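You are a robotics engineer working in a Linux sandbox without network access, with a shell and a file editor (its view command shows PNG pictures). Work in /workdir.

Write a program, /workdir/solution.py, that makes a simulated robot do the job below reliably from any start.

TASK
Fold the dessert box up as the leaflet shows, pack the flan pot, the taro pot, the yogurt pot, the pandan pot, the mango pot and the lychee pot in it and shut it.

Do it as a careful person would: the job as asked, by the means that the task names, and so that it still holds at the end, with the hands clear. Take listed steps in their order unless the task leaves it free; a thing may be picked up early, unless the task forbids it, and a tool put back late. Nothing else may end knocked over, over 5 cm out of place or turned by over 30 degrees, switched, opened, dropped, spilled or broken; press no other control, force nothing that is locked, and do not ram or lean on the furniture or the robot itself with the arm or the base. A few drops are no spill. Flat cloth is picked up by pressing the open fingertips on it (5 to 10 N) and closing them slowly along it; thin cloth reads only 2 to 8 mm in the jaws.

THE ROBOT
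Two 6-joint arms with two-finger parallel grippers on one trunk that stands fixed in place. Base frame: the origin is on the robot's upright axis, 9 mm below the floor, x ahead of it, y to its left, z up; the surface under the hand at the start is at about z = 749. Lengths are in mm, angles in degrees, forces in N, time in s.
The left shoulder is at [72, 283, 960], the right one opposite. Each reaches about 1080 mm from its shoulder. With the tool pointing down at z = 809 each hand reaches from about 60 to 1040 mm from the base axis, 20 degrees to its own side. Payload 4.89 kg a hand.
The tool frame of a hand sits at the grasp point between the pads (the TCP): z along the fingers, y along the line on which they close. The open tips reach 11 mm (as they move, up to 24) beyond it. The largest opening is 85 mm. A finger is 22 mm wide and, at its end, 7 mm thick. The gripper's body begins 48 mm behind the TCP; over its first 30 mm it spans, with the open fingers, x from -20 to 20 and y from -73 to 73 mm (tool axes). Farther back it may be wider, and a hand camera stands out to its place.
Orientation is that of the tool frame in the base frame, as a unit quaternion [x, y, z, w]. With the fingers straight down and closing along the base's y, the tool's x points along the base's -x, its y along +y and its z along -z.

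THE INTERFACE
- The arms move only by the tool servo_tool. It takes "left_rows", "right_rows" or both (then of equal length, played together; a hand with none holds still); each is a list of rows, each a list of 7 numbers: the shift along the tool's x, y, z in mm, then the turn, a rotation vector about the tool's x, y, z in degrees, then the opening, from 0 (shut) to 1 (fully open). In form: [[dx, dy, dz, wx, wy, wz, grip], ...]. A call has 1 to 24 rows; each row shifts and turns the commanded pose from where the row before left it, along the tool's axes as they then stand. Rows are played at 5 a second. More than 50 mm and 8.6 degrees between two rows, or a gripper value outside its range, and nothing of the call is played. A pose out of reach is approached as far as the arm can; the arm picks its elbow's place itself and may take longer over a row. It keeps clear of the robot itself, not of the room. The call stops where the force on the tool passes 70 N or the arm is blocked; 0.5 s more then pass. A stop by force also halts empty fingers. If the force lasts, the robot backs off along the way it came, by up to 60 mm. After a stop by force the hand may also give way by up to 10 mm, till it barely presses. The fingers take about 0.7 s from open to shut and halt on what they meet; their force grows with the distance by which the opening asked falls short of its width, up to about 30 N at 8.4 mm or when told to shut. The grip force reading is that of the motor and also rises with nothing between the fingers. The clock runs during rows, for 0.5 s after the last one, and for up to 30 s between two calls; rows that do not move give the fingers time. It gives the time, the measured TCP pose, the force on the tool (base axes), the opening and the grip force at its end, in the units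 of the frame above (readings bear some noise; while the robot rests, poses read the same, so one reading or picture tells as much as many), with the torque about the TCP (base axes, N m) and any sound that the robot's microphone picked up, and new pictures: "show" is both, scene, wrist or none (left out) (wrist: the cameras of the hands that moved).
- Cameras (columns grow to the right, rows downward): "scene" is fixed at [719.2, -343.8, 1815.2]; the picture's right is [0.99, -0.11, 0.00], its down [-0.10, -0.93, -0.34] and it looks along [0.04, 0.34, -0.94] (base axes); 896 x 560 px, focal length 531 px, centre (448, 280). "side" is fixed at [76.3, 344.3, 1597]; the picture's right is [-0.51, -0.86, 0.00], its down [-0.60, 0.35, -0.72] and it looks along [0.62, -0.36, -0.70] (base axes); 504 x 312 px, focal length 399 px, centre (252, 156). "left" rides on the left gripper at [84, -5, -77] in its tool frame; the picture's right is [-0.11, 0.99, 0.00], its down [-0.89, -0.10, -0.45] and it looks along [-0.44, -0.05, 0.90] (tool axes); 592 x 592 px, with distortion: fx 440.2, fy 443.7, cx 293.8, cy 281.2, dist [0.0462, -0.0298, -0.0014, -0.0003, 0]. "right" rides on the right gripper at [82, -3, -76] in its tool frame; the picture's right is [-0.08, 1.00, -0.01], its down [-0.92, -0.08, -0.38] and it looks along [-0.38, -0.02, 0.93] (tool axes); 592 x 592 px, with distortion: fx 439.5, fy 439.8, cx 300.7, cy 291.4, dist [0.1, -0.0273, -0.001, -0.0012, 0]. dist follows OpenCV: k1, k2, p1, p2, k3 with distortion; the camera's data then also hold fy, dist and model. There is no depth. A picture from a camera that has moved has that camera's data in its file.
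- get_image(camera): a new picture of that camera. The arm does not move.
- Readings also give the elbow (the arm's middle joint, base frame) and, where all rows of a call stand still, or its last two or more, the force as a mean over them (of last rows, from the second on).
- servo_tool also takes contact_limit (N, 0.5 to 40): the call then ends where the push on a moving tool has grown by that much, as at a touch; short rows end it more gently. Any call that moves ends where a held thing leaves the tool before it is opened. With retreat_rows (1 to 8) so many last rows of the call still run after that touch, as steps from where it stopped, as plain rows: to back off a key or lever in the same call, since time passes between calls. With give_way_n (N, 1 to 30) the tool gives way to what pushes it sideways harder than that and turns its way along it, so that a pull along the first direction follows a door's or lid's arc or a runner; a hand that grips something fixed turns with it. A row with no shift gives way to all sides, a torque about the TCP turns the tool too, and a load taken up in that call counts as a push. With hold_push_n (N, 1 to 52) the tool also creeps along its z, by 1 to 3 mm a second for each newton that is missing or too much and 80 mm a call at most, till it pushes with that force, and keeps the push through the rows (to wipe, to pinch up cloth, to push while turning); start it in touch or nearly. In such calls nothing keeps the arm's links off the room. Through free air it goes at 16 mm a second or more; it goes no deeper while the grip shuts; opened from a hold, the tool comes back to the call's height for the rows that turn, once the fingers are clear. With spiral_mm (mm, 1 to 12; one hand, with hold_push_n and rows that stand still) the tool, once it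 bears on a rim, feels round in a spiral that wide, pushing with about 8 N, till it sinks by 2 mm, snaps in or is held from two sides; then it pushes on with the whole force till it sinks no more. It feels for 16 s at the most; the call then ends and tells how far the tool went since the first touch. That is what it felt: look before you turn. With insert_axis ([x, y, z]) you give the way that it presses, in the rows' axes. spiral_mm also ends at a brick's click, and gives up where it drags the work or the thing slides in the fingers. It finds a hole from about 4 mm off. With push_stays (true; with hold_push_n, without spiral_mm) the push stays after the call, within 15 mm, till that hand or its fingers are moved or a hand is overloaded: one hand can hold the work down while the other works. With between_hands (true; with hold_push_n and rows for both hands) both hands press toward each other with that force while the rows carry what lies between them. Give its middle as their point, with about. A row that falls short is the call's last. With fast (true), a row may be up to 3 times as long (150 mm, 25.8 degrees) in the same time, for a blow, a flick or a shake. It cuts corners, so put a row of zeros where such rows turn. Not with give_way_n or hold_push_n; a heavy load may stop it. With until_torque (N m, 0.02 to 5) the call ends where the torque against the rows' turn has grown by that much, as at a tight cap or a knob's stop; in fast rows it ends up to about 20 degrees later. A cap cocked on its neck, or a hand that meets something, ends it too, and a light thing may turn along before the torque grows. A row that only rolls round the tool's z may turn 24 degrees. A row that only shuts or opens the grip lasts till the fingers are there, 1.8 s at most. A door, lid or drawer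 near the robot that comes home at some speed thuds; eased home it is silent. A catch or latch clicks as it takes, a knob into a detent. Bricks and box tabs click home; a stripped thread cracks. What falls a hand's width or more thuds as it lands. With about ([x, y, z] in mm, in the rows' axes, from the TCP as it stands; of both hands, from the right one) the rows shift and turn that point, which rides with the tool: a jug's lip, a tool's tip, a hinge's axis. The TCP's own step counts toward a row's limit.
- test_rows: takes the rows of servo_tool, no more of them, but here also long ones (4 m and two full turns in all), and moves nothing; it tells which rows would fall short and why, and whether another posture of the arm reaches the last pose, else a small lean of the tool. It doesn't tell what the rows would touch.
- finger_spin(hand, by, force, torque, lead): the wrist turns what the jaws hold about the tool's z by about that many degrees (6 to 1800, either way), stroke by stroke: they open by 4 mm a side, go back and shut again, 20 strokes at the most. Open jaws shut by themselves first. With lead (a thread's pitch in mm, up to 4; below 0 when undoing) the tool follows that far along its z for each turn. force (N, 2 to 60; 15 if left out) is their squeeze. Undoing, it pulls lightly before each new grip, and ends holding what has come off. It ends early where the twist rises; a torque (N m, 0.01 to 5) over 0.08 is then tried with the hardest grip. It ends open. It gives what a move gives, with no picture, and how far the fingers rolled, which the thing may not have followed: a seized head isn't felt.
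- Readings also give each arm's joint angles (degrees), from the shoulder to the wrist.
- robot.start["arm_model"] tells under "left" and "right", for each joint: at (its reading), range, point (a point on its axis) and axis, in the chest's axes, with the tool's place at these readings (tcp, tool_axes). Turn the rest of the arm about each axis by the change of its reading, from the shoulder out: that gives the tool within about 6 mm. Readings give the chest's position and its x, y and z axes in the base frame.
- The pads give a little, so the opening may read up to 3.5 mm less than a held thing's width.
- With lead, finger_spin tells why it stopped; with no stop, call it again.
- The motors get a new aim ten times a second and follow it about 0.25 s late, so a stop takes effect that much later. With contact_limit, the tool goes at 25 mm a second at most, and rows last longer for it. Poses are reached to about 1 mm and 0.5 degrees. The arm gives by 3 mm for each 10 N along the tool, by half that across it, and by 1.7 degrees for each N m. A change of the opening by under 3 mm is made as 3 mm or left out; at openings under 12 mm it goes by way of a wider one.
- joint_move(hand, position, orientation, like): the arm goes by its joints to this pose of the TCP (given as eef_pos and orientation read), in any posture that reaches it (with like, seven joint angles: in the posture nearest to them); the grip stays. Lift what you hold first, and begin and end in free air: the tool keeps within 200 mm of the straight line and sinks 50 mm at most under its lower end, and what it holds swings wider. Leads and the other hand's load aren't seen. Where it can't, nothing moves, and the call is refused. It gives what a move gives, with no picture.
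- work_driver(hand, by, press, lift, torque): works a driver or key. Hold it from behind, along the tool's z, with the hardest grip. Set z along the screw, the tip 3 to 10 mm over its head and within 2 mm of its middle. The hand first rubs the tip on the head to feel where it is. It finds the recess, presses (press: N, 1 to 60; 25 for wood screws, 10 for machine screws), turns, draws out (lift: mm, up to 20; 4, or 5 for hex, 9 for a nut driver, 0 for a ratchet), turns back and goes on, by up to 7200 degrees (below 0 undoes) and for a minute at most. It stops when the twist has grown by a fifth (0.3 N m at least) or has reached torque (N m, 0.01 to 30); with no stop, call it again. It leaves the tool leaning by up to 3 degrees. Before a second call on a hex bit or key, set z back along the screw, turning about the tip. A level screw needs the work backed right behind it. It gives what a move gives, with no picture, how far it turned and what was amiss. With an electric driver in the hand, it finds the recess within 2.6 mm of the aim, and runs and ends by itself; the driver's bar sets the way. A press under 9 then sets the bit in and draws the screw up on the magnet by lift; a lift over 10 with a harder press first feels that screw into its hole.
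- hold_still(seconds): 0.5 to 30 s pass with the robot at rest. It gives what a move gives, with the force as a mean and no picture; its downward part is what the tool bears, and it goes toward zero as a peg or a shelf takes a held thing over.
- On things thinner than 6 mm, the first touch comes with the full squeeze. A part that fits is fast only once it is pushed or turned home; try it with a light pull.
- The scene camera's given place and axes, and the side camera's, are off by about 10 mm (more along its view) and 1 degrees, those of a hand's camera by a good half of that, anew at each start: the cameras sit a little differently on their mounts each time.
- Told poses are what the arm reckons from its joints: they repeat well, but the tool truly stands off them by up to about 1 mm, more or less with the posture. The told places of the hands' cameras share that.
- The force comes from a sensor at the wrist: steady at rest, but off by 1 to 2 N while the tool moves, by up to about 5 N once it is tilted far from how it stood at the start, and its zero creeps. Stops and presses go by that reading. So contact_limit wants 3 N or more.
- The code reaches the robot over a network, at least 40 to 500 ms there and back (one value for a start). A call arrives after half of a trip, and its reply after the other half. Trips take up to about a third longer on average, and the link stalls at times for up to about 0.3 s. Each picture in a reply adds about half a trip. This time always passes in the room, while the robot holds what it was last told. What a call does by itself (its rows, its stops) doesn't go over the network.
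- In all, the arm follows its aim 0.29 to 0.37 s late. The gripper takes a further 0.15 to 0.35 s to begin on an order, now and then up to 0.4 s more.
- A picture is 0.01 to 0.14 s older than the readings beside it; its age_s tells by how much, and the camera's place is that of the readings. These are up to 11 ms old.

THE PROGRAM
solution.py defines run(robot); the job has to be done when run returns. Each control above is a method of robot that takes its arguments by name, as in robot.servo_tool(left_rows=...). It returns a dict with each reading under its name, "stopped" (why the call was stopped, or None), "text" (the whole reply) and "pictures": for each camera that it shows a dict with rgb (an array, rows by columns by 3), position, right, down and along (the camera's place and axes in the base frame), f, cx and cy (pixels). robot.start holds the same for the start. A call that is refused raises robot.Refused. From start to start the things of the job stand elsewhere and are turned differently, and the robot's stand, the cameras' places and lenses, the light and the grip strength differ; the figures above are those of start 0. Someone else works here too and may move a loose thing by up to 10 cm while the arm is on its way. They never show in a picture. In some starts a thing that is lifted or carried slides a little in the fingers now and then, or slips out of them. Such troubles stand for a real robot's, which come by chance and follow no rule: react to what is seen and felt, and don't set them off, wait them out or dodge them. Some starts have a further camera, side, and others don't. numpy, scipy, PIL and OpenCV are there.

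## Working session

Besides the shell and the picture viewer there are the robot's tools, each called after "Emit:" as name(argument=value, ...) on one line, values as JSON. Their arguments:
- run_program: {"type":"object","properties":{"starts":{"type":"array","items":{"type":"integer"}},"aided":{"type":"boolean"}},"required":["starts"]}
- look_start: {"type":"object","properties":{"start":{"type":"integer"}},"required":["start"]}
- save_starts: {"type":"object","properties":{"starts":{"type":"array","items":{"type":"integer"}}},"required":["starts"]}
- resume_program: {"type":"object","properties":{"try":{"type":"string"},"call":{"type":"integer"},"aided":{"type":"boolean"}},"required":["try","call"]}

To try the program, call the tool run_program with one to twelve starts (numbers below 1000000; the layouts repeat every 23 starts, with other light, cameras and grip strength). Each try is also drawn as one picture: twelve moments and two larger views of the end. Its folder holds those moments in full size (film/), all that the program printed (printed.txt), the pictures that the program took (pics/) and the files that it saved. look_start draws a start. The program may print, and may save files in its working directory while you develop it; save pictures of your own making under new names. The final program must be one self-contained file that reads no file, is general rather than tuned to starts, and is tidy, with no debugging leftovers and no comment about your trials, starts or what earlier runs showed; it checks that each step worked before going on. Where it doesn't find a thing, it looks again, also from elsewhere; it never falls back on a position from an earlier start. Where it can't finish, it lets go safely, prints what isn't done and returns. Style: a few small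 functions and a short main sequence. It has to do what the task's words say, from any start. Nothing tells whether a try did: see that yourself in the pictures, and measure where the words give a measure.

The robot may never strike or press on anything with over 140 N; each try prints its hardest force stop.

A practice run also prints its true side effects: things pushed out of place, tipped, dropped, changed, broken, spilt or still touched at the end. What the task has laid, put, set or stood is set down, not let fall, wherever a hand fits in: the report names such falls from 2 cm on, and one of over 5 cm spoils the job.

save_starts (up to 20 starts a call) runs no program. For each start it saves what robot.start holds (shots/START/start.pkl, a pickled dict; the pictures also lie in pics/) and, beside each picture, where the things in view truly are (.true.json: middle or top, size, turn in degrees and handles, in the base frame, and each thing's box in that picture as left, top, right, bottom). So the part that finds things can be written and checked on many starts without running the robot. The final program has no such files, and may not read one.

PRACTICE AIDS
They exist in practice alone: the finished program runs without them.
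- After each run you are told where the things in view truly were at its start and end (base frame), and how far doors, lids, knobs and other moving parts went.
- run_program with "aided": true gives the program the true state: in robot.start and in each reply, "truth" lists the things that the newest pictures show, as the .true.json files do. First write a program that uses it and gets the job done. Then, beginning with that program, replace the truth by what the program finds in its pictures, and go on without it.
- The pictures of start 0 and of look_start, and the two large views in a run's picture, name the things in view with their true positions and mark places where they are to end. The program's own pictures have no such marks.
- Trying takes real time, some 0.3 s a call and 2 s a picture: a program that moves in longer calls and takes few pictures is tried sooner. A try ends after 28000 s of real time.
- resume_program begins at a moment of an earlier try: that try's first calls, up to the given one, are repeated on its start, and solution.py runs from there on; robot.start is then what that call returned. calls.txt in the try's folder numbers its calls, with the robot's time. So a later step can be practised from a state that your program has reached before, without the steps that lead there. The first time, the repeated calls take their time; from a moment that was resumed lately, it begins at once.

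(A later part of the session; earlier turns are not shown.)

```bash
cd /workdir && cat src/d_plan.py src/e_fold.py
```

```text
# ---------------------------------------------------------------- planning

def overhang(box, table):
    """The side and the end of the blank that lie toward the table's edge, and the hand at that end."""
    side, end = (box.facing(axis, -table.axes @ U) for axis in (U, V))
    return side, end, nearer_hand(box.axes @ end @ table.axes)


class Stops:
    """Where the box lies in turn, `along` the table's edge, so that what is folded next juts out over it."""

    def __init__(self, box, table, along):
        def lying(point, depth, spin):
            return box.placed(point, table.at(depth * U + along * V), table.yaw + spin)

        side, end, _ = overhang(box, table)
        jut = box.axes @ (MIDDLE - (box.w + box.h) * side - 45 * end) @ table.axes @ U
        self.side_out = lying(MIDDLE, jut - 37, box.yaw - table.yaw)
        self.front_out = lying(0 * V, 25, -90)
        self.halfway = lying(MIDDLE, 90, 0 if box.axes @ V @ table.axes @ V > 0 else 180)
        self.lid_out = lying((box.d + box.h + box.lid - 60) * V, 0, 90)
        self.packing = lying(box.d * V, 10, 90)

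    def sweep(self, box):
        """A map of how far each place is from all that the box and the low fingers pass over."""
        legs = ((box, self.side_out, FLAT), (self.side_out, self.front_out, FLAT), (self.front_out, self.halfway, OPEN),
                (self.halfway, self.lid_out, OPEN))
        ears = self.front_out.at(np.array([U + V, U - V, -U - V, V - U]) * [box.w + 85, box.d + 55, 0])
        return distance_from(filled([ears] + [b.shape(parts) for start, goal, parts in legs for b in start.way_to(goal)]))

    def far_strain(self, hand):
        side = self.lid_out.side(hand)
        return strain(hand, self.lid_out.pose(70 * side - 7 * V, 0 * U, side))

    def strain(self):
        packing = [strain(hand, self.packing.pose(-30 * self.packing.side(hand) - 55 * V, 0 * U, V)) for hand in HANDS]
        return max(*packing, min(map(self.far_strain, HANDS)))


def pot_hands(table):
    """The hand for each pot: half of them lie toward either side."""
    middle = np.median([pot[1] for pot in table.pots])
    return [nearer_hand(pot - middle * V) for pot in table.pots]


def parking(table, sweep):
    """Free places for the pots that are in the way or hard to reach, and how cramped these are."""
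    grid, clear = table.grid[::4, ::4], sweep[::4, ::4]
    moves, cramped = [], 0
    for i, (pot, hand) in enumerate(zip(table.pots, pot_hands(table))):
        if clear.flat[apart(grid, pot).argmin()] > POT_RADIUS + 20 and apart(pot, arm_base(hand)) < 860:
            continue
        stretch = apart(grid, arm_base(hand))
        room = np.min([clear, table.clearance(grid, i), 890 - stretch, stretch - 380]
                      + [apart(grid, spot) - POT_RADIUS for _, _, spot in moves], 0)
        best = (30 * np.minimum(room, 62) - apart(grid, pot)).argmax()
        moves.append((i, hand, grid.reshape(-1, 3)[best]))
        cramped += max(0, 60 - room.flat[best])
    return moves, cramped


def plan(box, table):
    """The place along the edge that both hands reach, clear of the leaflet and with the fewest pots in the way."""
    plans = []
    for along in range(-240, 241, 15):
        stops = Stops(box, table, along)
        if stops.strain() < 1.015:
            sweep = stops.sweep(box)
            moves, cramped = parking(table, sweep)
            behind = table.room[(sweep == 0) & (table.local(table.grid)[..., 0] > 280) & ~filled([box.shape()])]
            tight = max(0, 15 - behind.min(initial=15)) + np.sqrt(np.sum(behind == 0)) + 1500 * max(0, stops.strain() - 0.99)
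            plans.append((10 * len(moves) + cramped + tight + apart(box.origin, stops.side_out.origin) / 30, along, stops, moves))
    need(plans, "the table is out of reach")
    log("plan", min(plans)[:2], [(i, hand, spot[:2]) for i, hand, spot in min(plans)[3]])  #D
    return min(plans)[2:]


# ---------------------------------------------------------------- holding and shifting the box

@contextmanager
def pressing(arms, box, hand):
    """Meanwhile the hand presses the card under its tips on the table."""
    arms.shift(hand, (box.origin[2] - 10.5 - arms.aim[hand][2]) * UP, speed=35)
    st(arms, box, "hold", hand)  #D
    need(arms.force(hand)[2] > 12 and arms.measured(hand)[2] < box.origin[2] + 8, "the box could not be held down")
    yield
    arms.lift(hand)
    arms.rest(hand)


def holding(arms, box, hand, point, away, lean=10):
    arms.rest(OTHER[hand])
    free = arms.travel(hand, box.pose(point + 30 * UP, lean * away, away, 40), box.origin[2] + 90, 40)
    need(free, "something lies where the box is to be held")
    return pressing(arms, box, hand)


def rocking(arms, box, hand, out, reach):
    """Rocks the box about the foot of its back wall until the part toward `out` lies flat, and holds that."""
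    side = box.side(hand)
    arc = [box.pose(swung(box.d * V + 25 * side, out, a, reach, -4), 12 * side, side) for a in np.linspace(66, 0, 12)]
    arms.rest(OTHER[hand])
    arms.travel(hand, arc[0], box.origin[2] + 220)
    arms.move(hand, *arc, speed=60)
    return pressing(arms, box, hand)


def grip_wall(arms, box, hand, pose, depth):
    arms.rest(OTHER[hand])
    need(arms.travel(hand, pose, box.origin[2] + 120, depth + 10) and arms.jaws(hand, 0) > CARD / 2, "a wall could not be gripped")


def release(arms, hand):
    arms.jaws(hand, 50)
    arms.lift(hand, 50)


def drag(arms, box, goal):
    hand, way = nearer_hand(box.origin), goal.origin - box.origin
    arms.rest(OTHER[hand])
    arms.travel(hand, hand_pose(box.at(20 * V + 20 * UP)), box.origin[2] + 85)
    arms.shift(hand, -22 * UP, speed=30)
    arms.shift(hand, way + 7 * unit(way), speed=80)
    arms.lift(hand)


def carry(arms, box, goal, walls=(U, -U)):
    """Slides the box to the goal by one of these side walls, with the hand and grip that strain least."""
    ways = [(hand, [b.pose(box.w * wall + 20 * V + (box.h - 32) * UP, 0 * U, camera) for b in box.way_to(goal)])
            for hand in HANDS for wall in walls for camera in (V, -V)]
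    hand, way = min(ways, key=lambda option: max(strain(option[0], pose) for pose in option[1]))
    grip_wall(arms, box, hand, shifted(way[0], 0 * U, 60), 32)
    arms.move(hand, *way, speed=90)
    st(arms, goal, "carried", hand)  #D
    release(arms, hand)


def bring(arms, box, goal, parts, shift, *how):
    for _ in range(3):
        shift(arms, box, goal, *how)
        box = locate(arms, goal, parts)
        if apart(box.origin, goal.origin) < 8 and abs(wrapped(box.yaw - goal.yaw)) < 5:
            return box
    raise Trouble("the box could not be slid to the table's edge")


# ---------------------------------------------------------------- folding

def lay_over(arms, box, hand, hinge, out, length, camera, angle, seconds, away=0 * U):
    """Folds up a panel that juts over the table's edge, holds the crease, and feels that the panel came along."""
    hinge = hinge + CARD / 2 * UP

    def at(fold, reach):
        lean = np.interp(fold, [10, 70], [40, 10 if length < 70 else 25]) * out + np.interp(fold, [20, 90], [0, 1]) * away
        return box.pose(swung(hinge, out, fold, reach, CARD / 2), lean, camera, np.interp(fold, [50, 130, 160], [60, 30, 20]), out)

    def arc(first, last):
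        return [at(fold, length - 12) for fold in np.linspace(first, last, 2 + int(abs(last - first) / 9))]

    def missing():
        pose = arms.measured(hand)
        pad = box.local(hand_pose(pose[:3], pose[3:5], *pose[5:], -box.axes @ out)[:3]) - hinge
        return angle - np.degrees(np.arctan2(pad[2], pad @ out))

    below, upright = -np.degrees(16 / length), min(angle, 100)
    arms.travel(hand, shifted(at(0, length + 12), 25 * UP), box.origin[2] + 100)
    arms.move(hand, at(below, length + 12), *arc(below, angle + 3), speed=max(55, length / 2))
    for _ in range(5):
        if missing() < 2 or np.linalg.norm(arms.force(hand)) > 35:
            break
        arms.shift(hand, -min(6, missing() + 2) * UP, speed=20)
    st(arms, box, f"sweep {angle - missing():.0f}", hand); ang(arms, "folded", hand)  #D
    arms.wait(seconds)
    pinch = box.pose(swung(hinge, out, upright, length - 14), (90 - upright) * out + away, camera)
    arms.move(hand, *arc(angle, upright), shifted(pinch, -10 * box.axes @ out, 23), pinch, pinch, pinch, speed=80)
    st(arms, box, "pinch", hand)  #D
    need(arms.gap(hand) > CARD / 2, "a panel slipped off the finger")
    arms.move(hand, *arc(upright, angle / 2), speed=80)
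    ang(arms, "released", hand)  #D


def fold_ear(arms, box, hand, end):
    """Swings an ear inward with shut jaws, then creases it between the jaws against its side wall."""
    side = box.side(hand)

    def at(inside, beyond, gap=0, z=box.h - 32, lean=3):
        return box.pose((box.w - inside) * side + (box.d - 3.5 + beyond) * end + z * UP, lean * side, -V, gap, -side)

    low = [at(*point, 0, 9, 15) for point in ((-72, 26), (-55, 44), (-30, 54), (0, 54), (18, 44))]
    need(arms.travel(hand, low[0], box.origin[2] + 85, 50), "something lies beside an ear")
    arms.move(hand, *low, at(28, 28), at(30, 19), at(30, 19, 54), speed=60)
    arms.move(hand, at(27, 0, 52), at(24, -22, 50), at(15, -24, 17), speed=50)
    st(arms, box, f"ear {arms.reply[hand + '_finger_force']}", hand)  #D
    arms.move(hand, *[at(1.5, -24, 0)] * 3, speed=30)
    st(arms, box, "ear", hand)  #D
    need(arms.gap(hand) > 1.5 * CARD, "an ear did not fold in")
    arms.move(hand, at(24, -22, 50), at(27, 0, 52), at(27, 22, 52), speed=50)
    ang(arms, "released", hand)  #D


def roll_front(arms, box, hand):
    """Raises the front wall, rolls the inner wall over the ears and presses its tabs home."""
    side = box.side(hand)
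    lay_over(arms, box, hand, 40 * side - box.d * V, -V, 2 * box.h + 5, side, 90, 1)
    foot = 40 * side - box.d * V + CARD / 2 * UP
    top = foot + (box.h - 0.7) * UP

    def at(point, lean, gap=70):
        return box.pose(point, -lean * V, side, gap, V)

    arms.travel(hand, at(swung(foot, -V, 22, 2 * box.h + 35), 45), box.origin[2] + 130)
    arms.move(hand, *[at(swung(foot, -V, a, box.h + 38, 4), 45) for a in range(30, 91, 10)], speed=70)
    arms.move(hand, *[at(swung(top, -V, a, 38, 4), 45 - (a - 90) / 4.5) for a in range(105, 181, 15)], speed=40)
    st(arms, box, "over", hand); ang(arms, "over", hand)  #D
    for a, reach in ((180, 32), (200, 32), (220, 33), (230, box.h - 18), (240, box.h - 12), (250, box.h - 10)):
        tip, lean = swung(top + 7 * V, -V, a, reach, CARD / 2), (270 - a) / 4
        arms.move(hand, at(tip, lean, (tip[1] + box.d + 2) / np.cos(np.radians(lean))), speed=20)
        st(arms, box, f"down {a}", hand)  #D
        need(arms.force(hand)[2] < 25, "the inner wall jammed")
    arms.move(hand, box.pose(foot + 3.5 * V + 17 * UP, 0 * V, side, 6), speed=15)
    st(arms, box, "pinch", hand)  #D
    need(arms.gap(hand) < 4 * CARD, "the inner wall did not go home")
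    clicked = "click" in arms.reply["text"]
    release(arms, hand)
    arms.move(hand, box.pose(top + 3.5 * V + 10 * UP, 0 * V, side))
    arms.shift(hand, -21 * UP, speed=25)
    st(arms, box, "press", hand)  #D
    need(clicked or "click" in arms.reply["text"], "the inner wall's tabs did not click")
    arms.lift(hand)


def fold_tray(arms, box, table, stops):
    side, end, hand = overhang(box, table)
    box = bring(arms, box, stops.side_out, FLAT, drag)
    with holding(arms, box, OTHER[hand], -50 * end - 25 * side, -end, 20):
        lay_over(arms, box, hand, box.w * side + 45 * end, side, box.h, end, 157, 4)
    box = bring(arms, box, stops.front_out, ENDS, carry, [side])
    hand = nearer_hand(-box.axes @ side)
    with holding(arms, box, OTHER[hand], 8 * V + 42 * side, side):
        lay_over(arms, box, hand, -box.w * side - (box.d - 17) * V, -side, box.h, -V, 157, 4)
        for end in (-V, V):
            fold_ear(arms, box, hand, end)
    with holding(arms, box, hand, 8 * V - 42 * side, -side):
        for end in (V, -V):
            fold_ear(arms, box, OTHER[hand], end)
    box = locate(arms, box, ENDS)
    with holding(arms, box, OTHER[hand], 62 * V - 14 * side, side, 17):
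        roll_front(arms, box, hand)
    return box


def fold_lid(arms, box, stops):
    """Creases the back wall, the wings and the flap. The flap keeps some spring, which will hold the lid shut."""
    carry(arms, box, stops.halfway)
    box = bring(arms, stops.halfway, stops.lid_out, OPEN, carry)
    far = min(HANDS, key=stops.far_strain)
    near, side, lid_end = OTHER[far], -box.side(far), (box.d + box.h + box.lid) * V
    with holding(arms, box, far, -40 * side, -side):
        lay_over(arms, box, near, 50 * side + box.d * V, V, box.h + box.lid + box.flap, side, 88, 2)
        arms.shift(near, 50 * UP + 30 * box.axes @ V)
    for hand in (far, near):
        with rocking(arms, box, OTHER[hand], V, box.h + box.lid - 86):
            lay_over(arms, box, hand, lid_end - 35 * V + (box.w - 4) * box.side(hand), box.side(hand), box.h - 8, V, 162, 4)
            if hand == near:
                lay_over(arms, box, hand, lid_end + 40 * side, V, box.flap, side, 97, 2, 12 * side)
    with rocking(arms, box, far, -V, 75):
        pass
    return bring(arms, box, stops.packing, TRAY, carry)
```

```bash
cd /workdir && cat src/f_pack.py src/g_main.py dev/dbg2.py dev/build.py dev/last.sh dev/off.py
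```

```text
# ---------------------------------------------------------------- the pots

def pot_pose(pot, roll, lean, gap=FULL_GAP):
    """The hand astride a pot's rim, leant away from its camera's side."""
    tip = pot + (9 + lean / 35) * UP - 11 * np.tan(np.radians(lean)) * heading(roll)
    return hand_pose(tip, lean * heading(roll), roll, gap)


def freest_roll(table, i, hand, lean, wanted):
    def cost(roll):
        fingers_and_camera = table.pots[i] + 45 * heading(roll + np.array([90, 180, 270]))
        return (1000 * max(strain(hand, pot_pose(table.pots[i], roll, lean)), 0.98) + 0.02 * abs(wrapped(roll - wanted))
                - min(table.clearance(fingers_and_camera, i).min(), 30))

    return min(range(0, 360, 5), key=cost)


def follow_pot(arms, table, i, view):
    """Updates a pot's place from this view, or else from a new survey. True if it stood where it was thought to."""
    def unclaimed(places):
        return [p for p in places if all(apart(p, pot) > POT_RADIUS for j, pot in enumerate(table.pots) if j != i)]

    was = table.pots[i]
    around = was + GRID[:140, :140] - GRID[70, 70]
    seen = unclaimed(peaks(ring_score(view, around), around))
    found = seen or unclaimed(table.find_pots(survey(arms)))
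    need(found, "a pot was lost from sight")
    table.pots[i] = min(found, key=lambda p: apart(p, was))
    return bool(seen) and apart(table.pots[i], was) < 10


def take_pot(arms, table, i, hand, lean, wanted):
    """Looks at the pot from close by and grips it. Gives its width."""
    for _ in range(5):
        roll = freest_roll(table, i, hand, lean, wanted)
        astride = pot_pose(table.pots[i], roll, lean)
        back = -pointing(astride)
        arms.travel(hand, shifted(astride, 50 * back), table.origin[2] + 110)
        view, = arms.look({hand: arms.aim[hand]})
        if follow_pot(arms, table, i, view):
            table.pots[i], width = fit_rim(view, table.pots[i])
            astride = pot_pose(table.pots[i], roll, lean, width + 14)
            arms.move(hand, shifted(astride, 30 * back))
            if arms.move(hand, astride, speed=25, contact_limit=8) and arms.jaws(hand, width - 7) > width - 5.5:
                note(arms, f"took {i} {hand[0]}", None, table.pots[i][:2], pot_errors(arms, table)[i], "roll", roll, "w", width, arms.gap(hand), arms.reply[hand + "_finger_force"])  #D
                return width
            arms.jaws(hand, width + 14)
        note(arms, "pot missed", None, i, table.pots[i], arms.gap(hand))  #D
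    raise Trouble("a pot could not be gripped")


def move_pot(arms, table, i, hand, lean, roll, way_for):
    """Carries a pot low along the way that `way_for` gives for its width, and sets it down at the end."""
    for _ in range(3):
        width = take_pot(arms, table, i, hand, lean, roll)
        *way, down = [pot_pose(place, roll, lean, width - 7) for place in way_for(width)]
        if arms.move(hand, shifted(arms.aim[hand], 36 * UP), *way, shifted(down, 28 * UP), speed=130) and arms.gap(hand) > width - 5.5:
            arms.move(hand, shifted(down, -1.5 * UP), speed=25, contact_limit=6)
            note(arms, "put", None, arms.measured(hand)[:3] - down[:3], arms.force(hand), arms.gap(hand))  #D
            seated = arms.measured(hand)[2] < down[2] + 8
            arms.jaws(hand, width + 5)
            arms.lift(hand, 60)
            need(seated, "a pot did not get down to its place")
            table.pots[i] = np.append(way_for(width)[-1][:2], table.origin[2])
            return
        note(arms, "SLIPPED", None, arms.aim[hand], arms.gap(hand))  #D
        table.pots[i] = np.append(arms.aim[hand][:2], table.origin[2])
    raise Trouble("a pot kept slipping from the fingers")


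def park(arms, table, moves):
    for i, hand, spot in sorted(moves, key=lambda move: move[1]):
        arms.rest(OTHER[hand])
        lean = 35 if apart(table.pots[i], arm_base(hand)) > 880 else 0
        roll = freest_roll(table, i, hand, lean, -60 * SIGN[hand])
        roll += bearing(spot - arm_base(hand)) - bearing(table.pots[i] - arm_base(hand))
        move_pot(arms, table, i, hand, lean, roll, lambda width: [spot + 36 * UP, spot])


def way_in(box, side, row, corner, width):
    """A pot's way over a side wall to its place, in two rows of three that leave room for the wings and the flap."""
    back = max(box.d - 17 - width / 2, 28 + 1.5 * width - box.d)
    v = (back if row > 0 else back - width - 3) * V
    place, high = v + corner * min(width + 8, box.w - 39) * side, (box.h + 12) * UP
    return box.at(np.array([v + (box.w + 65) * side + high, place + high, place + CARD * UP]))


def pack(arms, box, table):
    hands = pot_hands(table)
    waiting = {hand: [i for i in range(POTS) if hands[i] == hand] for hand in HANDS}
    for hand, row, corner in (("left", -1, 0), ("right", 1, 0), ("right", 1, 1), ("right", -1, 1), ("left", -1, 1), ("left", 1, 1)):
        side = box.side(hand)
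        arms.rest(OTHER[hand])
        roll = bearing(-box.axes @ (side + row * V if corner else V))
        move_pot(arms, table, waiting[hand].pop(), hand, 25 * corner, roll, partial(way_in, box, side, row, corner))
    keep(arms, packed=box_views(arms, box, 0 * V), packbox=box, places=table.pots)  #D
    log(*[f"{n[:4]}{box.local(np.array(t['centre']))}/{t['tilt']}" for n, t in arms.robot.T.items() if n.endswith("pot")])  #D


# ---------------------------------------------------------------- shutting

def lifting_pose(box, camera, angle):
    """Shut jaws under the lid's end, when back wall and lid have together been folded by `angle`."""
    foot = box.d * V + CARD / 2 * UP
    hinge, reach = (foot, box.h + box.lid - 15) if angle < 90 else (foot + box.h * UP, box.lid - 15)
    point = swung(hinge, V, angle, reach, CARD / 2)
    return box.pose(swung(point, V, -45, np.interp(angle, [45, 135], [12, 2])), 45 * V, camera)


def forked_pose(box, camera, ajar, slack=0):
    """One finger on the lid and the other behind the back wall, so that the box can't slide away."""
    top = box.d * V + (box.h + CARD / 2) * UP
    on_lid, behind = swung(top, V, 180 - ajar, 66, CARD / 2), top + (CARD / 2 + slack) * V - 12 * UP
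    across = on_lid - behind
    return box.pose((on_lid + behind) / 2, np.degrees(np.arctan2(across[2], -across[1])) * V, camera, np.linalg.norm(across))


def guiding_pose(box, side, ajar, fold):
    """Shut jaws against the flap, folding it by `fold`."""
    hinge = swung(box.d * V + (box.h + CARD / 2) * UP, V, 180 - ajar, box.lid)
    knuckle = swung(hinge, V, 180 - ajar + fold, box.flap - 9.5 - 11 * np.radians(max(fold - 58, 0)), 12.5)
    pose = box.pose(knuckle, 15 * side - 12 * V, side)
    return shifted(pose, 11 * pointing(pose))


def shut(arms, box, front):
    back, side = OTHER[front], box.side(front)
    corner = (box.w - 30) * side - (box.d - 3.5) * V + (box.h - 21) * UP
    grip_wall(arms, box, front, box.pose(corner, 30 * side, side, 36), 21)
    arms.travel(back, shifted(lifting_pose(box, -side, 20), 45 * box.axes @ V), box.origin[2] + 200)
    arms.move(back, *[lifting_pose(box, -side, a) for a in range(20, 111, 10)], speed=90)
    st(arms, box, "110"); ang(arms, "110")  #D
    arms.jaws(front, 30)
    arms.shift(front, box.axes @ (40 * UP + 25 * side), speed=60)
    arms.shift(front, 100 * box.axes @ side)
    arms.move(back, *[lifting_pose(box, -side, a) for a in (120, 130, 140)], speed=60)
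    ang(arms, "140")  #D
    arms.move(back, forked_pose(box, -side, 38, 10), speed=50)
    arms.move(back, forked_pose(box, -side, 34), forked_pose(box, -side, 29), speed=30)
    st(arms, box, "fork", back); ang(arms, "fork")  #D
    arms.travel(front, guiding_pose(box, side, 29, 30), box.origin[2] + 170)
    arms.move(front, *[guiding_pose(box, side, 29, fold) for fold in range(49, 106, 8)], speed=30)
    st(arms, box, "guide"); ang(arms, "guide", "scene", front)  #D
    arms.move_both({front: [guiding_pose(box, side, 18, 105)], back: [forked_pose(box, -side, 18)]}, speed=15)
    arms.move(back, forked_pose(box, -side, 14), speed=15)
    st(arms, box, "in"); ang(arms, "in", "scene", front)  #D
    arms.shift(front, box.axes @ (10 * UP - 25 * V), speed=40)
    arms.move(back, *[forked_pose(box, -side, ajar) for ajar in (8, 3, 0, -4)], speed=15)
    st(arms, box, "close", back); ang(arms, "close", "scene", front)  #D
    arms.wait(3)
    arms.shift(back, box.axes @ (15 * UP + 8 * V), speed=40)
    ang(arms, "let go", "scene", front)  #D


def is_shut(arms, box, hand):
    """Seen low from behind, only a lid that is down leaves the top of the front wall in sight."""
    arms.rest(OTHER[hand])
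    views = arms.look({hand: box.pose((box.d + 90) * V + 170 * UP, 15 * V, V, FULL_GAP)})
    keep(arms, shut=views, shutbox=box); note(arms, "shut", None, rim_offsets(views[0], box, ["front top"], 20)[2])  #D
    return rim_share(views, box, ["front top"]) > 0.5


# ---------------------------------------------------------------- the job

def withdraw(arms):
    for hand in HANDS:
        with suppress(Trouble, arms.robot.Refused):
            arms.jaws(hand, min(FULL_GAP, arms.gap(hand) + 10))
            arms.lift(hand, 60)
            arms.rest(hand)


def run(robot):
    robot = Spy(robot)  #D
    arms, to_do = Arms(robot), ["fold the box", "pack the pots", "shut the lid"]
    try:
        box, table = measure(arms)
        stops, moves = plan(box, table)
        park(arms, table, moves)
        keep(arms, table=table, box=box)  #D
        box = fold_tray(arms, box, table, stops)
        box = fold_lid(arms, box, stops)
        to_do.pop(0)
        pack(arms, box, table)
        to_do.pop(0)
        hand = min(HANDS, key=stops.far_strain)
        shut(arms, locate(arms, box, TRAY), hand)
        need(is_shut(arms, locate(arms, box, TRAY), hand), "the lid did not stay down")
    except (Trouble, robot.Refused) as trouble:
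        print(f"Not done: {', '.join(to_do)} ({trouble}).")
    withdraw(arms)


import pickle
np.set_printoptions(precision=1, suppress=True, linewidth=200)
_log = open('log.txt', 'w')
def log(*a):
    _log.write(' '.join(f'{x:.2f}' if isinstance(x, (float, np.floating)) else str(x) for x in a) + '\n'); _log.flush()
class Spy:
    def __init__(s, robot):
        s.r = robot; s.start = robot.start; s.Refused = robot.Refused; s.T = {}; s.n = 0; s.fresh = set(); s.kept = {}; s.see(robot.start)
    def see(s, r):
        tr = r.get('truth') or []
        if isinstance(tr, dict): tr = tr['things']
        for t in tr: s.T[t['name'].replace('dessert box ', '')] = t
        s.fresh = {t['name'].replace('dessert box ', '') for t in tr}
    def __getattr__(s, name):
        def call(**kw):
            r = getattr(s.r, name)(**kw); s.n += 1; s.see(r)
            if name != 'get_image':
                for l in r['text'].split('\n'):
                    if l and not l.startswith(('t:', 'left_', 'right_', 'chest', 'left joints', 'right joints', 'hardest', 'stops so')) and 'by as much as was asked' not in l: log(f'   >>#{s.n}', l[:200])
            return r
        return call
def head(arms): return f"#{arms.robot.n} t{arms.reply['t']:.0f}"
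def ang(arms, tag, *cams):
    s = arms.robot
    if not s.T: return
    fresh = set()
    for c in cams or ('scene',):
        s.get_image(camera=c); fresh |= s.fresh
    b = s.T['dessert box']
    log(head(arms), 'ANG', tag, *[f"{''.join(w[0] for w in n.split())}={t['now']:.0f}" for n, t in sorted(s.T.items()) if 'now' in t and n in fresh and abs(t['now']) > .5], '|', np.array([*b['centre'], b['yaw'], b['tilt']]))
def note(arms, tag, box, *rest):
    b = arms.robot.T.get('dessert box')
    log(head(arms), tag, *([] if box is None else [box.origin, box.yaw, np.array([box.w, box.d, box.h])] + (['TRUE', box.local(np.array(b['centre']))[:2], wrapped(b['yaw'] - box.yaw)] if b else [])), *rest)
def st(arms, box, tag, *hands):
    log(head(arms), tag, *[f"{h[0]} {box.local(arms.measured(h)[:3])} e{(arms.measured(h) - arms.aim[h])[:3] @ box.axes} F{arms.force(h) @ box.axes} g{arms.gap(h)}" for h in hands or HANDS])
def plain(x):
    if isinstance(x, View): return ('View', x.picture, x.hand, x.pose, x.mount)
    if isinstance(x, Frame): return (type(x).__name__, {k: v for k, v in x.__dict__.items() if k != 'grid'})
    return [plain(y) for y in x] if isinstance(x, list) else x
def keep(arms, **kw):
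    for k, v in kw.items(): pickle.dump(plain(v), open(f'{k}.pkl', 'wb'))
def pot_errors(arms, table):
    tp = np.array([t['centre'] for k, t in arms.robot.T.items() if k.endswith('pot')])
    return np.array([apart(tp, p).min() for p in table.pots]) if len(tp) else np.array(table.pots)[:, :2].ravel()
import sys,glob,re
# build.py final | build.py dbg [main-override.py]
mode=sys.argv[1]; parts=sorted(glob.glob('/workdir/src/*.py'))
s=''.join(open(p).read() for p in parts)
if mode=='final': s=''.join(l for l in s.splitlines(True) if not l.rstrip().endswith('#D'))
else: s+=open('/workdir/dev/dbg2.py').read()+''.join(open(f).read() for f in sys.argv[2:])
open('/workdir/solution.py','w').write(s); compile(s,'solution.py','exec'); print(len(s.splitlines()),'lines')
#!/bin/bash
cd /workdir; n=$(ls runs | tail -1 | cut -c1-3); date +%T
for d in runs/${n}_*; do echo "== $d"; cat $d/log.txt; tail -5 $d/printed.txt; done
import sys,glob,pickle,time
sys.path.insert(0,'/workdir/dev')
exec(open('/workdir/src/a_geo.py').read())
import os
if os.path.exists('/workdir/src/b_arms.py'): exec(open('/workdir/src/b_arms.py').read())
else:
    import core
    tcp_of=core.tcp_of; hand_pose=core.hand_pose
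exec(open('/workdir/src/c_see.py').read())
np.set_printoptions(precision=2,suppress=True,linewidth=220)
def data(n,run='031'):
    return pickle.load(open(f'/workdir/runs/{run}_start{n}/data.pkl','rb'))
def old_views(n,d):
    s=pickle.load(open(f'/workdir/shots/{n}/start.pkl','rb'))
    mounts={h:np.zeros(6) for h in HANDS}; out=[]
    for t,h,p in d['shots']:
        if h=='scene': continue
        A=lambda q: np.column_stack([q[k] for k in ('right','down','along')])
        q=s['pictures'][h]; R0=Rotation.from_quat(s[h+'_orientation']).as_matrix()
        R=A(p)@A(q).T@R0; tcp=p['position']+A(p)@A(q).T@(np.array(s[h+'_eef_pos'])-q['position'])
        v=View(p,h,hand_pose(tcp+11*R[:,2],roll=bearing(-R[:,0]),gap=85),mounts[h]); v.tag=t; out.append(v)
    return out,mounts
def true_size(T):
    P=lambda n: np.array(T[n]['pivot'])
    a=P('lid flap')-P('inner wall'); W,D=T['dessert box']['size'][:2]
    c=np.mean([P('left side'),P('right side'),P('back wall'),P('front wall'),T['dessert box']['centre']],0)
    return c,bearing(a)-90,W/2,D/2,(np.linalg.norm(a)-2*D+10-6.3)/2
for f in sorted(glob.glob('/workdir/src/[d-z]_*.py')): exec(open(f).read())
def unplain(x):
    if isinstance(x,list): return [unplain(y) for y in x]
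    if isinstance(x,tuple) and x[0]=='View': return View(*x[1:])
    if isinstance(x,tuple):
        o=object.__new__(globals()[x[0]]); o.__dict__.update(x[1]); o.grid=GRID+o.origin[2]*UP; return o
    return x
def kept(run,name): return unplain(pickle.load(open(f'/workdir/runs/{run}/{name}.pkl','rb')))
def note(*a): pass
log=st=keep=ang=note
```

```bash
cd /workdir && python3 dev/build.py dbg && nproc && free -g | head -2
```

```text
1060 lines
2
               total        used        free      shared  buff/cache   available
Mem:               3           0           3           0           0           3
```

Emit:
run_program(starts=[0,5], aided=true)

```text
start 0: the program ran to its end; ended at 442 s after 193 calls; force stops 0; side effects: flan box hangs over the edge; picture: runs/034_start0/film.png
truly, at the start (base frame, mm): dessert box middle [788.0, 56.0, 751.0], turned -161.0 degrees; flan pot middle [696.0, -315.0, 761.0], turned 79.0 degrees; dessert box inside top [789.0, 54.0, 752.0], turned -161.0 degrees; taro pot middle [584.0, 251.0, 761.0], turned 36.0 degrees; yogurt pot middle [782.0, 470.0, 761.0], turned -134.0 degrees; pandan pot middle [647.0, 366.0, 761.0], turned -178.0 degrees; mango pot middle [830.0, -280.0, 761.0], turned 77.0 degrees; lychee pot middle [931.0, -278.0, 761.0], turned 177.0 degrees; dessert box right lid wing middle [737.0, -171.0, 751.0], turned to 0.0 degrees (shut 90.0, open 0.0); dessert box right back ear middle [695.0, -81.0, 751.0], turned to 0.0 degrees (shut 90.0, open 0.0); dessert box lid middle [850.0, -129.0, 751.0], turned to -0.0 degrees (shut 90.0, open 0.0); dessert box lid flap middle [879.0, -215.0, 751.0], turned to 0.0 degrees (shut 90.0, open 0.0); dessert box right side middle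 [663.0, 13.0, 751.0], turned to 0.0 degrees (shut 90.0, open 0.0); dessert box back wall middle [820.0, -39.0, 751.0], turned to -0.0 degrees (shut 90.0, open 0.0); dessert box inner wall middle [738.0, 206.0, 751.0], turned to -0.0 degrees (shut 90.0, open 0.0); dessert box wall top middle [747.0, 178.0, 751.0], turned to -0.0 degrees (shut 90.0, open 0.0)
truly, at the end (base frame, mm): dessert box middle [612.0, -12.0, 751.0], turned -80.0 degrees; flan pot middle [696.0, -315.0, 761.0], turned 79.0 degrees; dessert box inside top [613.0, -12.0, 752.0], turned -80.0 degrees; taro pot middle [732.0, 332.0, 761.0], turned 46.0 degrees; yogurt pot middle [782.0, 470.0, 761.0], turned -134.0 degrees; pandan pot middle [647.0, 366.0, 761.0], turned -178.0 degrees; mango pot middle [797.0, -330.0, 761.0], turned 73.0 degrees; lychee pot middle [883.0, -346.0, 761.0], turned 173.0 degrees; dessert box right side middle [630.0, -116.0, 777.0], turned to 90.6 degrees (shut 90.0, open 0.0)
truly, parts that move: dessert box right lid wing turns from 90 (shut) to 0 (open) degrees: 0 at the start, 0 to 0 on the way, 0 at the end; dessert box right back ear turns from 90 (shut) to 0 (open) degrees: 0 at the start, -77.2 to 172 on the way, 91.7 at the end; dessert box lid turns from 90 (shut) to 0 (open) degrees: -0 at the start, -0 to -0 on the way, 0 at the end; dessert box lid flap turns from 90 (shut) to 0 (open) degrees: 0 at the start, 0 to 0 on the way, 0 at the end; dessert box right side turns from 90 (shut) to 0 (open) degrees: 0 at the start, 0 to 160.5 on the way, 90.6 at the end; dessert box back wall turns from 90 (shut) to 0 (open) degrees: -0 at the start, -0.5 to 1.9 on the way, -0 at the end; dessert box inner wall turns from 90 (shut) to 0 (open) degrees: -0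 at the start, -0 to 63.5 on the way, 30.9 at the end; dessert box wall top turns from 90 (shut) to 0 (open) degrees: -0 at the start, -0 to 98.3 on the way, 57.1 at the end
Not done: fold the box, pack the pots, shut the lid (the inner wall did not go home).

start 5: the program ran to its end; ended at 387 s after 173 calls; force stops 0; side effects: flan box hangs over the edge; picture: runs/034_start5/film.png
truly, at the start (base frame, mm): dessert box middle [745.0, 86.0, 749.0], turned -179.0 degrees; flan pot middle [864.0, 311.0, 759.0], turned 110.0 degrees; dessert box inside top [745.0, 84.0, 750.0], turned -179.0 degrees; taro pot middle [1004.0, -367.0, 759.0], turned 124.0 degrees; yogurt pot middle [767.0, 504.0, 759.0], turned -109.0 degrees; pandan pot middle [782.0, -376.0, 759.0], turned 27.0 degrees; mango pot middle [740.0, -295.0, 759.0], turned -49.0 degrees; lychee pot middle [705.0, 376.0, 759.0], turned 24.0 degrees; dessert box right lid wing middle [631.0, -118.0, 749.0], turned to 0.0 degrees (shut 90.0, open 0.0); dessert box right back ear middle [619.0, -15.0, 749.0], turned to 0.0 degrees (shut 90.0, open 0.0); dessert box right front ear middle [616.0, 184.0, 749.0], turned to -0.0 degrees (shut 90.0, open 0.0); dessert box lid middle [747.0, -113.0, 749.0], turned to -0.0 degrees (shut 90.0, open 0.0); dessert box lid flap middle [748.0, -205.0, 749.0], turned to 0.0 degrees (shut 90.0, open 0.0); dessert box right side middle [617.0, 85.0, 749.0], turned to -0.0 degrees (shut 90.0, open 0.0); dessert box back wall middle [746.0, -16.0, 749.0], turned to -0.0 degrees (shut 90.0, open 0.0); dessert box inner wall middle [743.0, 252.0, 749.0], turned to -0.0 degrees (shut 90.0, open 0.0)
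truly, at the end (base frame, mm): dessert box middle [649.0, 18.0, 749.0], turned -80.0 degrees; flan pot middle [877.0, 332.0, 759.0], turned 111.0 degrees; dessert box inside top [651.0, 18.0, 750.0], turned -80.0 degrees; taro pot middle [885.0, -365.0, 759.0], turned 125.0 degrees; yogurt pot middle [767.0, 504.0, 759.0], turned -109.0 degrees; pandan pot middle [782.0, -376.0, 759.0], turned 27.0 degrees; mango pot middle [740.0, -295.0, 759.0], turned -49.0 degrees; lychee pot middle [705.0, 376.0, 759.0], turned 24.0 degrees; dessert box left side middle [632.0, 115.0, 778.0], turned to 90.4 degrees (shut 90.0, open 0.0)
truly, parts that move: dessert box right lid wing turns from 90 (shut) to 0 (open) degrees: 0 at the start, 0 to 0 on the way, 0 at the end; dessert box right back ear turns from 90 (shut) to 0 (open) degrees: 0 at the start, -71.8 to 172 on the way, 94.2 at the end; dessert box right front ear turns from 90 (shut) to 0 (open) degrees: -0 at the start, -71.8 to 172 on the way, 91.6 at the end; dessert box lid turns from 90 (shut) to 0 (open) degrees: -0 at the start, -0 to -0 on the way, -0 at the end; dessert box lid flap turns from 90 (shut) to 0 (open) degrees: 0 at the start, 0 to 0 on the way, 0 at the end; dessert box right side turns from 90 (shut) to 0 (open) degrees: -0 at the start, -0 to 159 on the way, 90.4 at the end; dessert box back wall turns from 90 (shut) to 0 (open) degrees: -0 at the start, -0 to 1.3 on the way, 0 at the end; dessert box inner wall turns from 90 (shut) to 0 (open) degrees: -0 at the start, -0 to 97.4 on the way, 53.1 at the end
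Not done: fold the box, pack the pots, shut the lid (the inner wall did not go home).
```

```bash
cd /workdir && dev/last.sh
```

```text
07:15:26
== runs/034_start0
#15 t15 coarse [791.7  50.9 749.9] 198.63 [103.4  74.6  51.8] TRUE [ 1.9 -6. ] 0.37 1.00
#32 t58 fine [788.9  54.4 749.6] 198.61 [106.1  74.3  52.3] TRUE [ 0.4 -1.8] 0.39 1.00 1.00 {'left': array([ 1.9, -6.3, -1.5, -0.2, -0.3, -0.2]), 'right': array([ 0.8, -1.3,  5.8, -0.4,  0.7, -0.1])}
#32 t58 table [594.7   0.  749.6] 9.60 [0.  2.2 1.  3.  4.  1. ]
plan (np.float64(32.542814616575136), -15) [(1, 'right', array([ 884., -348.])), (3, 'left', array([732., 332.])), (4, 'right', array([ 796., -332.]))]
#39 t79 took 3 l [584.2 251. ] 0.22 roll 185 w 46.59 45.20 15.40
#41 t84 put [ 1.   0.3 -1.9] [-0.4  0.3  1.7] 45.20
#50 t104 took 1 r [ 932.1 -280. ] 2.25 roll 115 w 46.97 45.20 13.90
#52 t109 put [ 0.3 -0.2 -1.6] [-0.5  0.6 -0.6] 45.20
#60 t123 took 4 r [ 829.7 -282.2] 2.22 roll 70 w 47.20 45.20 14.20
#62 t127 put [ 0.2 -0.3 -1.4] [-0.4  1.3  1.7] 45.20
#73 t149 locate [726.5  58.7 749.6] 200.29 [106.1  74.3  52.3] TRUE [ 0.  -1.4] -0.29 0.93 [-12.6   5.5   0. ]
#82 t167 locate [710.1  60.2 749.6] 200.83 [106.1  74.3  52.3] TRUE [ 0.7 -1.1] 0.17 0.95 [ 2.5 -1.2  0. ]
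#86 t178 hold r [-26.6  50.3   5.8] e[-1.6  0.3 16.3] F[ 3.4 -1.9 32.3] g42.8
#91 t193 sweep 162 l [ 59.6 -44.2  15.1] e[0.6 0.8 7.1] F[ 7.2 -0.7 15.9] g21.6
#92 t193 ANG folded rbe=-76 rfe=-76 rs=160 | [ 711.   61.  751. -159.    0.]
#94 t202 pinch l [ 97.9 -44.4  41.6] e[-1.6  0.6  2.4] F[-1.9 -2.3  4.7] g3.2
#96 t204 ANG released rbe=-42 rfe=-42 rs=94 | [ 711.   61.  751. -159.    0.]
   >>#97 stopped in row 3 (right hand): the held thing left the tool; the commanded pose is now the measured one
#104 t230 carried r [106.4  20.1  20.1] e[ 0.3  0.1 -0.2] F[-0.5 -0.1  1. ] g2.9
#110 t239 locate [622.  -11.2 749.6] -80.55 [106.1  74.3  52.3] TRUE [-0.4 -0.9] -0.45 0.62 [0.6 0.1 0. ]
#114 t250 hold r [43.3  8.9  3.7] e[ 1.3  0.9 14.2] F[ 1.2 -4.4 31.6] g42.8
#118 t264 sweep 156 l [-60.3 -57.   19. ] e[-1.3  0.3  6.6] F[-4.9 -1.7 14.3] g20.9
#119 t264 ANG folded lfe=-69 ls=159 rbe=-42 rs=90 | [622. -11. 751. -81.   0.]
#121 t272 pinch l [-98.9 -57.4  42.3] e[ 0.6 -0.2  3.1] F[ 0.5 -1.   4.7] g2.9
#123 t275 ANG released lfe=-39 ls=92 rbe=-42 rfe=-42 rs=90 | [622. -10. 751. -80.   0.]
#127 t286 ear 1.0 l [-100.5  -47.7   19. ] e[-0.9 -0.9 -0.8] F[-1.6 -0.6 -1.8] g17.3
#128 t288 ear l [-105.8  -46.7   20.7] e[-1.2  0.   0.4] F[-0.4  2.   1.9] g7.6
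#130 t290 ANG released lfe=91 ls=86 rbe=-42 rs=90 | [623. -10. 751. -80.   0.]
#134 t302 ear 1.7 l [-100.7   46.9   19.5] e[-1.   0.2 -0.3] F[-2.2  0.7 -1.4] g17.6
#135 t304 ear l [-105.8   47.1   20.4] e[-1.2  0.3  0.1] F[-1.3 -0.2  0.7] g7.9
#137 t307 ANG released lbe=94 ls=86 rbe=-42 rfe=-42 rs=90 | [623. -10. 751. -80.   0.]
   >>#138 stopped in row 3 (right hand): the held thing left the tool; the commanded pose is now the measured one
#143 t323 hold l [-42.7   8.6   3.4] e[-0.7  0.6 13.9] F[-2.2 -2.4 31. ] g41.9
#147 t337 ear 1.2 r [100.1  46.3  19.1] e[ 0.5 -0.4 -0.7] F[ 0.9 -0.3 -0.7] g17.3
#148 t338 ear r [104.7  46.6  20.1] e[ 0.1 -0.2 -0.2] F[0.6 0.  1.6] g7.9
#150 t341 ANG released lbe=94 lfe=91 ls=86 rbe=92 rs=86 | [623. -11. 751. -80.   0.]
#154 t353 ear 1.4 r [100.2 -48.2  19.3] e[ 0.6 -1.4 -0.5] F[ 2.  -1.4 -1.5] g17.3
#155 t354 ear r [105.4 -47.   20.2] e[ 0.8 -0.2 -0.1] F[1.1 1.5 0.3] g7.6
#157 t357 ANG released lbe=94 lfe=91 ls=86 rfe=91 rs=87 | [624. -11. 751. -81.   0.]
   >>#158 stopped in row 3 (left hand): the held thing left the tool; the commanded pose is now the measured one
#164 t370 locate [624.2 -11.2 749.6] -80.46 [106.1  74.3  52.3] TRUE [-0.4 -1.2] -0.54 0.58 [0.4 2.2 0. ]
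#168 t381 hold r [-13.4  63.    4.9] e[ 0.6  1.  15.4] F[ 1.3 -5.2 32.8] g43.2
#171 t395 sweep 91 l [-40.4 -52.  109.8] e[-0.4 -1.3  1.5] F[1.2 0.2 0.9] g43.2
#172 t395 ANG folded fw=86 iw=6 lbe=94 lfe=91 ls=86 rbe=92 wt=7 | [624. -11. 751. -81.   0.]
#174 t400 pinch l [-40.  -75.3  99.4] e[-0.  -1.1  2.3] F[-0.2 -1.1  4.1] g3.2
#176 t404 ANG released fw=47 iw=1 lbe=94 lfe=91 ls=86 rbe=92 wt=1 | [624. -10. 751. -81.   0.]
#179 t413 over l [-39.4 -68.2  45.1] e[ 0.6 -0.2  2.8] F[2.5 0.3 5.3] g70.7
#180 t413 ANG over fw=91 iw=13 lbe=94 lfe=94 ls=87 rbe=92 wt=67 | [624. -10. 751. -81.   0.]
#181 t415 down 180 l [-39.5 -56.1  47.5] e[ 0.5 -0.4  1.4] F[ 2.1 -0.7  3.7] g44.8
#182 t416 down 200 l [-39.4 -55.8  39.6] e[0.6 0.6 2.3] F[1.6 1.8 4.4] g41.9
   >>#183 stopped in row 3 (left hand): the held thing left the tool; the commanded pose is now the measured one
#183 t418 down 220 l [-39.3 -56.6  34.9] e[0. 0. 0.] F[ 0.5 -0.6  4.3] g37.3
   >>#184 stopped in row 3 (left hand): the held thing left the tool; the commanded pose is now the measured one
#184 t420 down 230 l [-39.6 -57.9  28.8] e[0. 0. 0.] F[0.4 3.1 3. ] g33.7
#185 t423 down 240 l [-39.5 -60.6  17.4] e[0.5 0.5 0.4] F[1.3 2.7 5.2] g32.0
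#186 t425 down 250 l [-39.1 -64.3  13.3] e[ 0.9 -0.5  0.6] F[1.  0.7 4. ] g26.8
#187 t426 pinch l [-39.5 -70.7  17.8] e[ 0.5  0.  -0.7] F[0.5 3.9 2.1] g23.2
Not done: fold the box, pack the pots, shut the lid (the inner wall did not go home).
== runs/034_start5
#15 t14 coarse [752.9  88.  747.9] 180.99 [99.6 73.6 58.1] TRUE [8.  1.8] 0.01 0.93
#32 t56 fine [744.7  85.7 748. ] 180.62 [98.7 73.  57.8] TRUE [-0.3 -0.3] 0.38 1.00 1.00 {'left': array([-3.3,  4.2,  6.2, -0. , -0.6,  0.2]), 'right': array([-5.1,  0.4, -7.2, -0.1, -0. , -0.3])}
#32 t56 table [629.   0. 748.] 8.20 [2.8 2.2 2.2 2.2 1.  1. ]
plan (np.float64(20.098078266583617), 15) [(2, 'right', array([ 884., -364.])), (3, 'left', array([876., 332.]))]
#39 t74 took 3 l [863.4 311. ] 1.65 roll 300 w 50.07 48.30 27.10
#41 t78 put [ 1.1 -0.3 -2.3] [-0.7 -0.3  2.3] 48.30
#50 t96 took 2 r [1003.5 -366.2] 0.92 roll 140 w 48.79 46.00 19.20
#52 t100 put [ 0.   0.4 -1.2] [1.3 0.6 1.8] 46.00
#63 t122 locate [737.2  87.5 748. ] 180.90 [98.7 73.  57.8] TRUE [ 0.2 -0.5] 0.10 0.87 [ 4.6 -1.1  0. ]
#67 t132 hold l [-27.3 -50.    5.1] e[-2.3  0.  15.6] F[ 5.5 -1.1 31.9] g42.2
#71 t146 sweep 157 r [45.6 44.9 21.8] e[-0.7 -0.1  7.5] F[ 2.9  2.4 12. ] g20.5
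#72 t146 ANG folded rbe=-64 rfe=-64 rs=158 | [ 738.   88.  749. -179.    0.]
#74 t154 pinch r [90.5 45.2 45.6] e[-0.6  0.2  1. ] F[-1.   0.3  3.6] g2.7
#76 t157 ANG released rbe=-39 rs=92 | [ 738.   88.  749. -179.    0.]
   >>#77 stopped in row 3 (left hand): the held thing left the tool; the commanded pose is now the measured one
#84 t180 carried r [98.1 19.4 25.5] e[-0.6 -0.6 -0.3] F[-0.3 -0.4 -0.2] g2.7
#90 t189 locate [652.1  18.4 748. ] -81.85 [98.7 73.  57.8] TRUE [ 0.2 -1.1] -0.15 0.73 [0.1 0.5 0. ]
#94 t200 hold r [42.1  7.6  3.7] e[ 0.1 -0.4 14.2] F[ 2.2 -8.5 30.1] g32.3
#98 t212 sweep 156 l [-47.9 -55.6  21.7] e[-1.6  0.4  7.4] F[-5.5 -1.8 13. ] g21.7
#99 t212 ANG folded lfe=-59 ls=156 rbe=-39 rfe=-39 rs=90 | [652.  18. 749. -82.   0.]
#101 t220 pinch l [-90.3 -56.3  47. ] e[ 0.8 -0.3  2.4] F[3.6 1.  4.6] g2.7
#103 t223 ANG released lfe=-38 ls=92 rbe=-39 rfe=-39 rs=90 | [653.  18. 749. -82.   0.]
#107 t236 ear 1.1 l [-93.3 -45.6  24.8] e[-1.1 -0.1 -0.5] F[-0.6 -0.3 -0.9] g16.7
#108 t238 ear l [-97.3 -45.1  25.7] e[-0.2  0.4 -0. ] F[ 3.  -0.7 -0.4] g8.0
#110 t240 ANG released lfe=94 ls=84 rbe=-39 rfe=-39 rs=90 | [653.  18. 749. -82.   0.]
#114 t252 ear 1.0 l [-92.9  46.7  25.3] e[-0.7  1.2  0. ] F[-0.1  0.4 -0.8] g17.5
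#115 t254 ear l [-97.4  46.8  26.2] e[-0.2  1.3  0.5] F[ 1.7 -0.4 -0.1] g8.0
#117 t256 ANG released lbe=93 ls=84 rbe=-39 rfe=-39 rs=90 | [653.  18. 749. -82.   0.]
   >>#118 stopped in row 3 (right hand): the held thing left the tool; the commanded pose is now the measured one
#123 t273 hold l [-42.6   8.    3.4] e[-0.6 -0.  13.9] F[-1.9 -4.4 27.3] g41.0
#127 t287 ear 0.5 r [92.9 45.5 24.9] e[ 0.8 -0.  -0.4] F[ 0.8  1.1 -0.4] g17.1
#128 t289 ear r [97.6 45.7 25.6] e[ 0.4  0.2 -0.1] F[-0.9  2.1  0.5] g8.0
#130 t291 ANG released lbe=93 lfe=93 ls=84 rbe=94 rs=84 | [657.  17. 749. -80.   0.]
#134 t303 ear 2.1 r [ 92.8 -47.1  24.4] e[ 0.6 -1.6 -0.9] F[ 2.5 -0.5 -2.6] g17.5
#135 t304 ear r [ 99.5 -46.2  25.9] e[ 2.3 -0.7  0.2] F[ 4.3 -0.5  1.1] g6.8
#137 t307 ANG released lbe=93 lfe=93 ls=84 rfe=92 rs=86 | [657.  18. 749. -81.   0.]
   >>#138 stopped in row 3 (left hand): the held thing left the tool; the commanded pose is now the measured one
#144 t319 locate [656.9  18.2 748. ] -80.71 [98.7 73.  57.8] TRUE [ 0.1 -1. ] -0.29 0.71 [0.8 4.8 0. ]
#148 t330 hold r [-13.2  62.4   4.2] e[ 0.8  0.4 14.7] F[ 1.1 -4.6 29.2] g41.4
#151 t343 sweep 92 l [-40.3 -48.9 119.7] e[-0.3  0.1  0.4] F[ 0.1 -1.7  0.5] g44.5
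#152 t343 ANG folded fw=86 iw=6 lbe=93 lfe=93 ls=84 rbe=94 wt=7 | [656.  18. 749. -81.   0.]
#154 t347 pinch l [-39.7 -73.5 108.9] e[ 0.3 -0.5  0.9] F[ 0.5 -0.8  1.5] g2.7
#156 t350 ANG released fw=48 iw=1 lbe=93 lfe=93 ls=84 rbe=94 wt=1 | [657.  19. 749. -81.   0.]
#159 t359 over l [-39.6 -66.8  51. ] e[ 0.4 -0.1  3.2] F[ 0.9 -2.1  5.6] g71.1
#160 t359 ANG over fw=91 iw=17 lbe=93 lfe=99 ls=84 rbe=94 wt=63 | [657.  19. 749. -81.   0.]
#161 t361 down 180 l [-39.9 -54.6  52.3] e[ 0.1 -0.1  0.7] F[ 1.7 -1.9  1.8] g44.8
#162 t362 down 200 l [-39.7 -54.6  44.6] e[0.3 0.6 1.8] F[ 0.1 -0.2  3.7] g42.2
#163 t364 down 220 l [-39.6 -56.3  37.6] e[0.4 1.1 3. ] F[ 0.4 -0.4  6.7] g36.5
#164 t365 down 230 l [-39.1 -56.1  27.9] e[0.9 1.  2. ] F[-0.   1.2  5.4] g36.5
#165 t367 down 240 l [-40.3 -57.5  18.9] e[-0.3  0.9  1.4] F[-0.7  2.1  4. ] g33.8
   >>#166 stopped in row 2 (left hand): the held thing left the tool; the commanded pose is now the measured one
#166 t369 down 250 l [-39.7 -60.1  14.1] e[0. 0. 0.] F[0.8 1.4 2.3] g27.7
#167 t371 pinch l [-39.7 -69.2  18.7] e[0.3 0.3 0.2] F[-1.   1.9  0.6] g16.0
Not done: fold the box, pack the pots, shut the lid (the inner wall did not go home).
```

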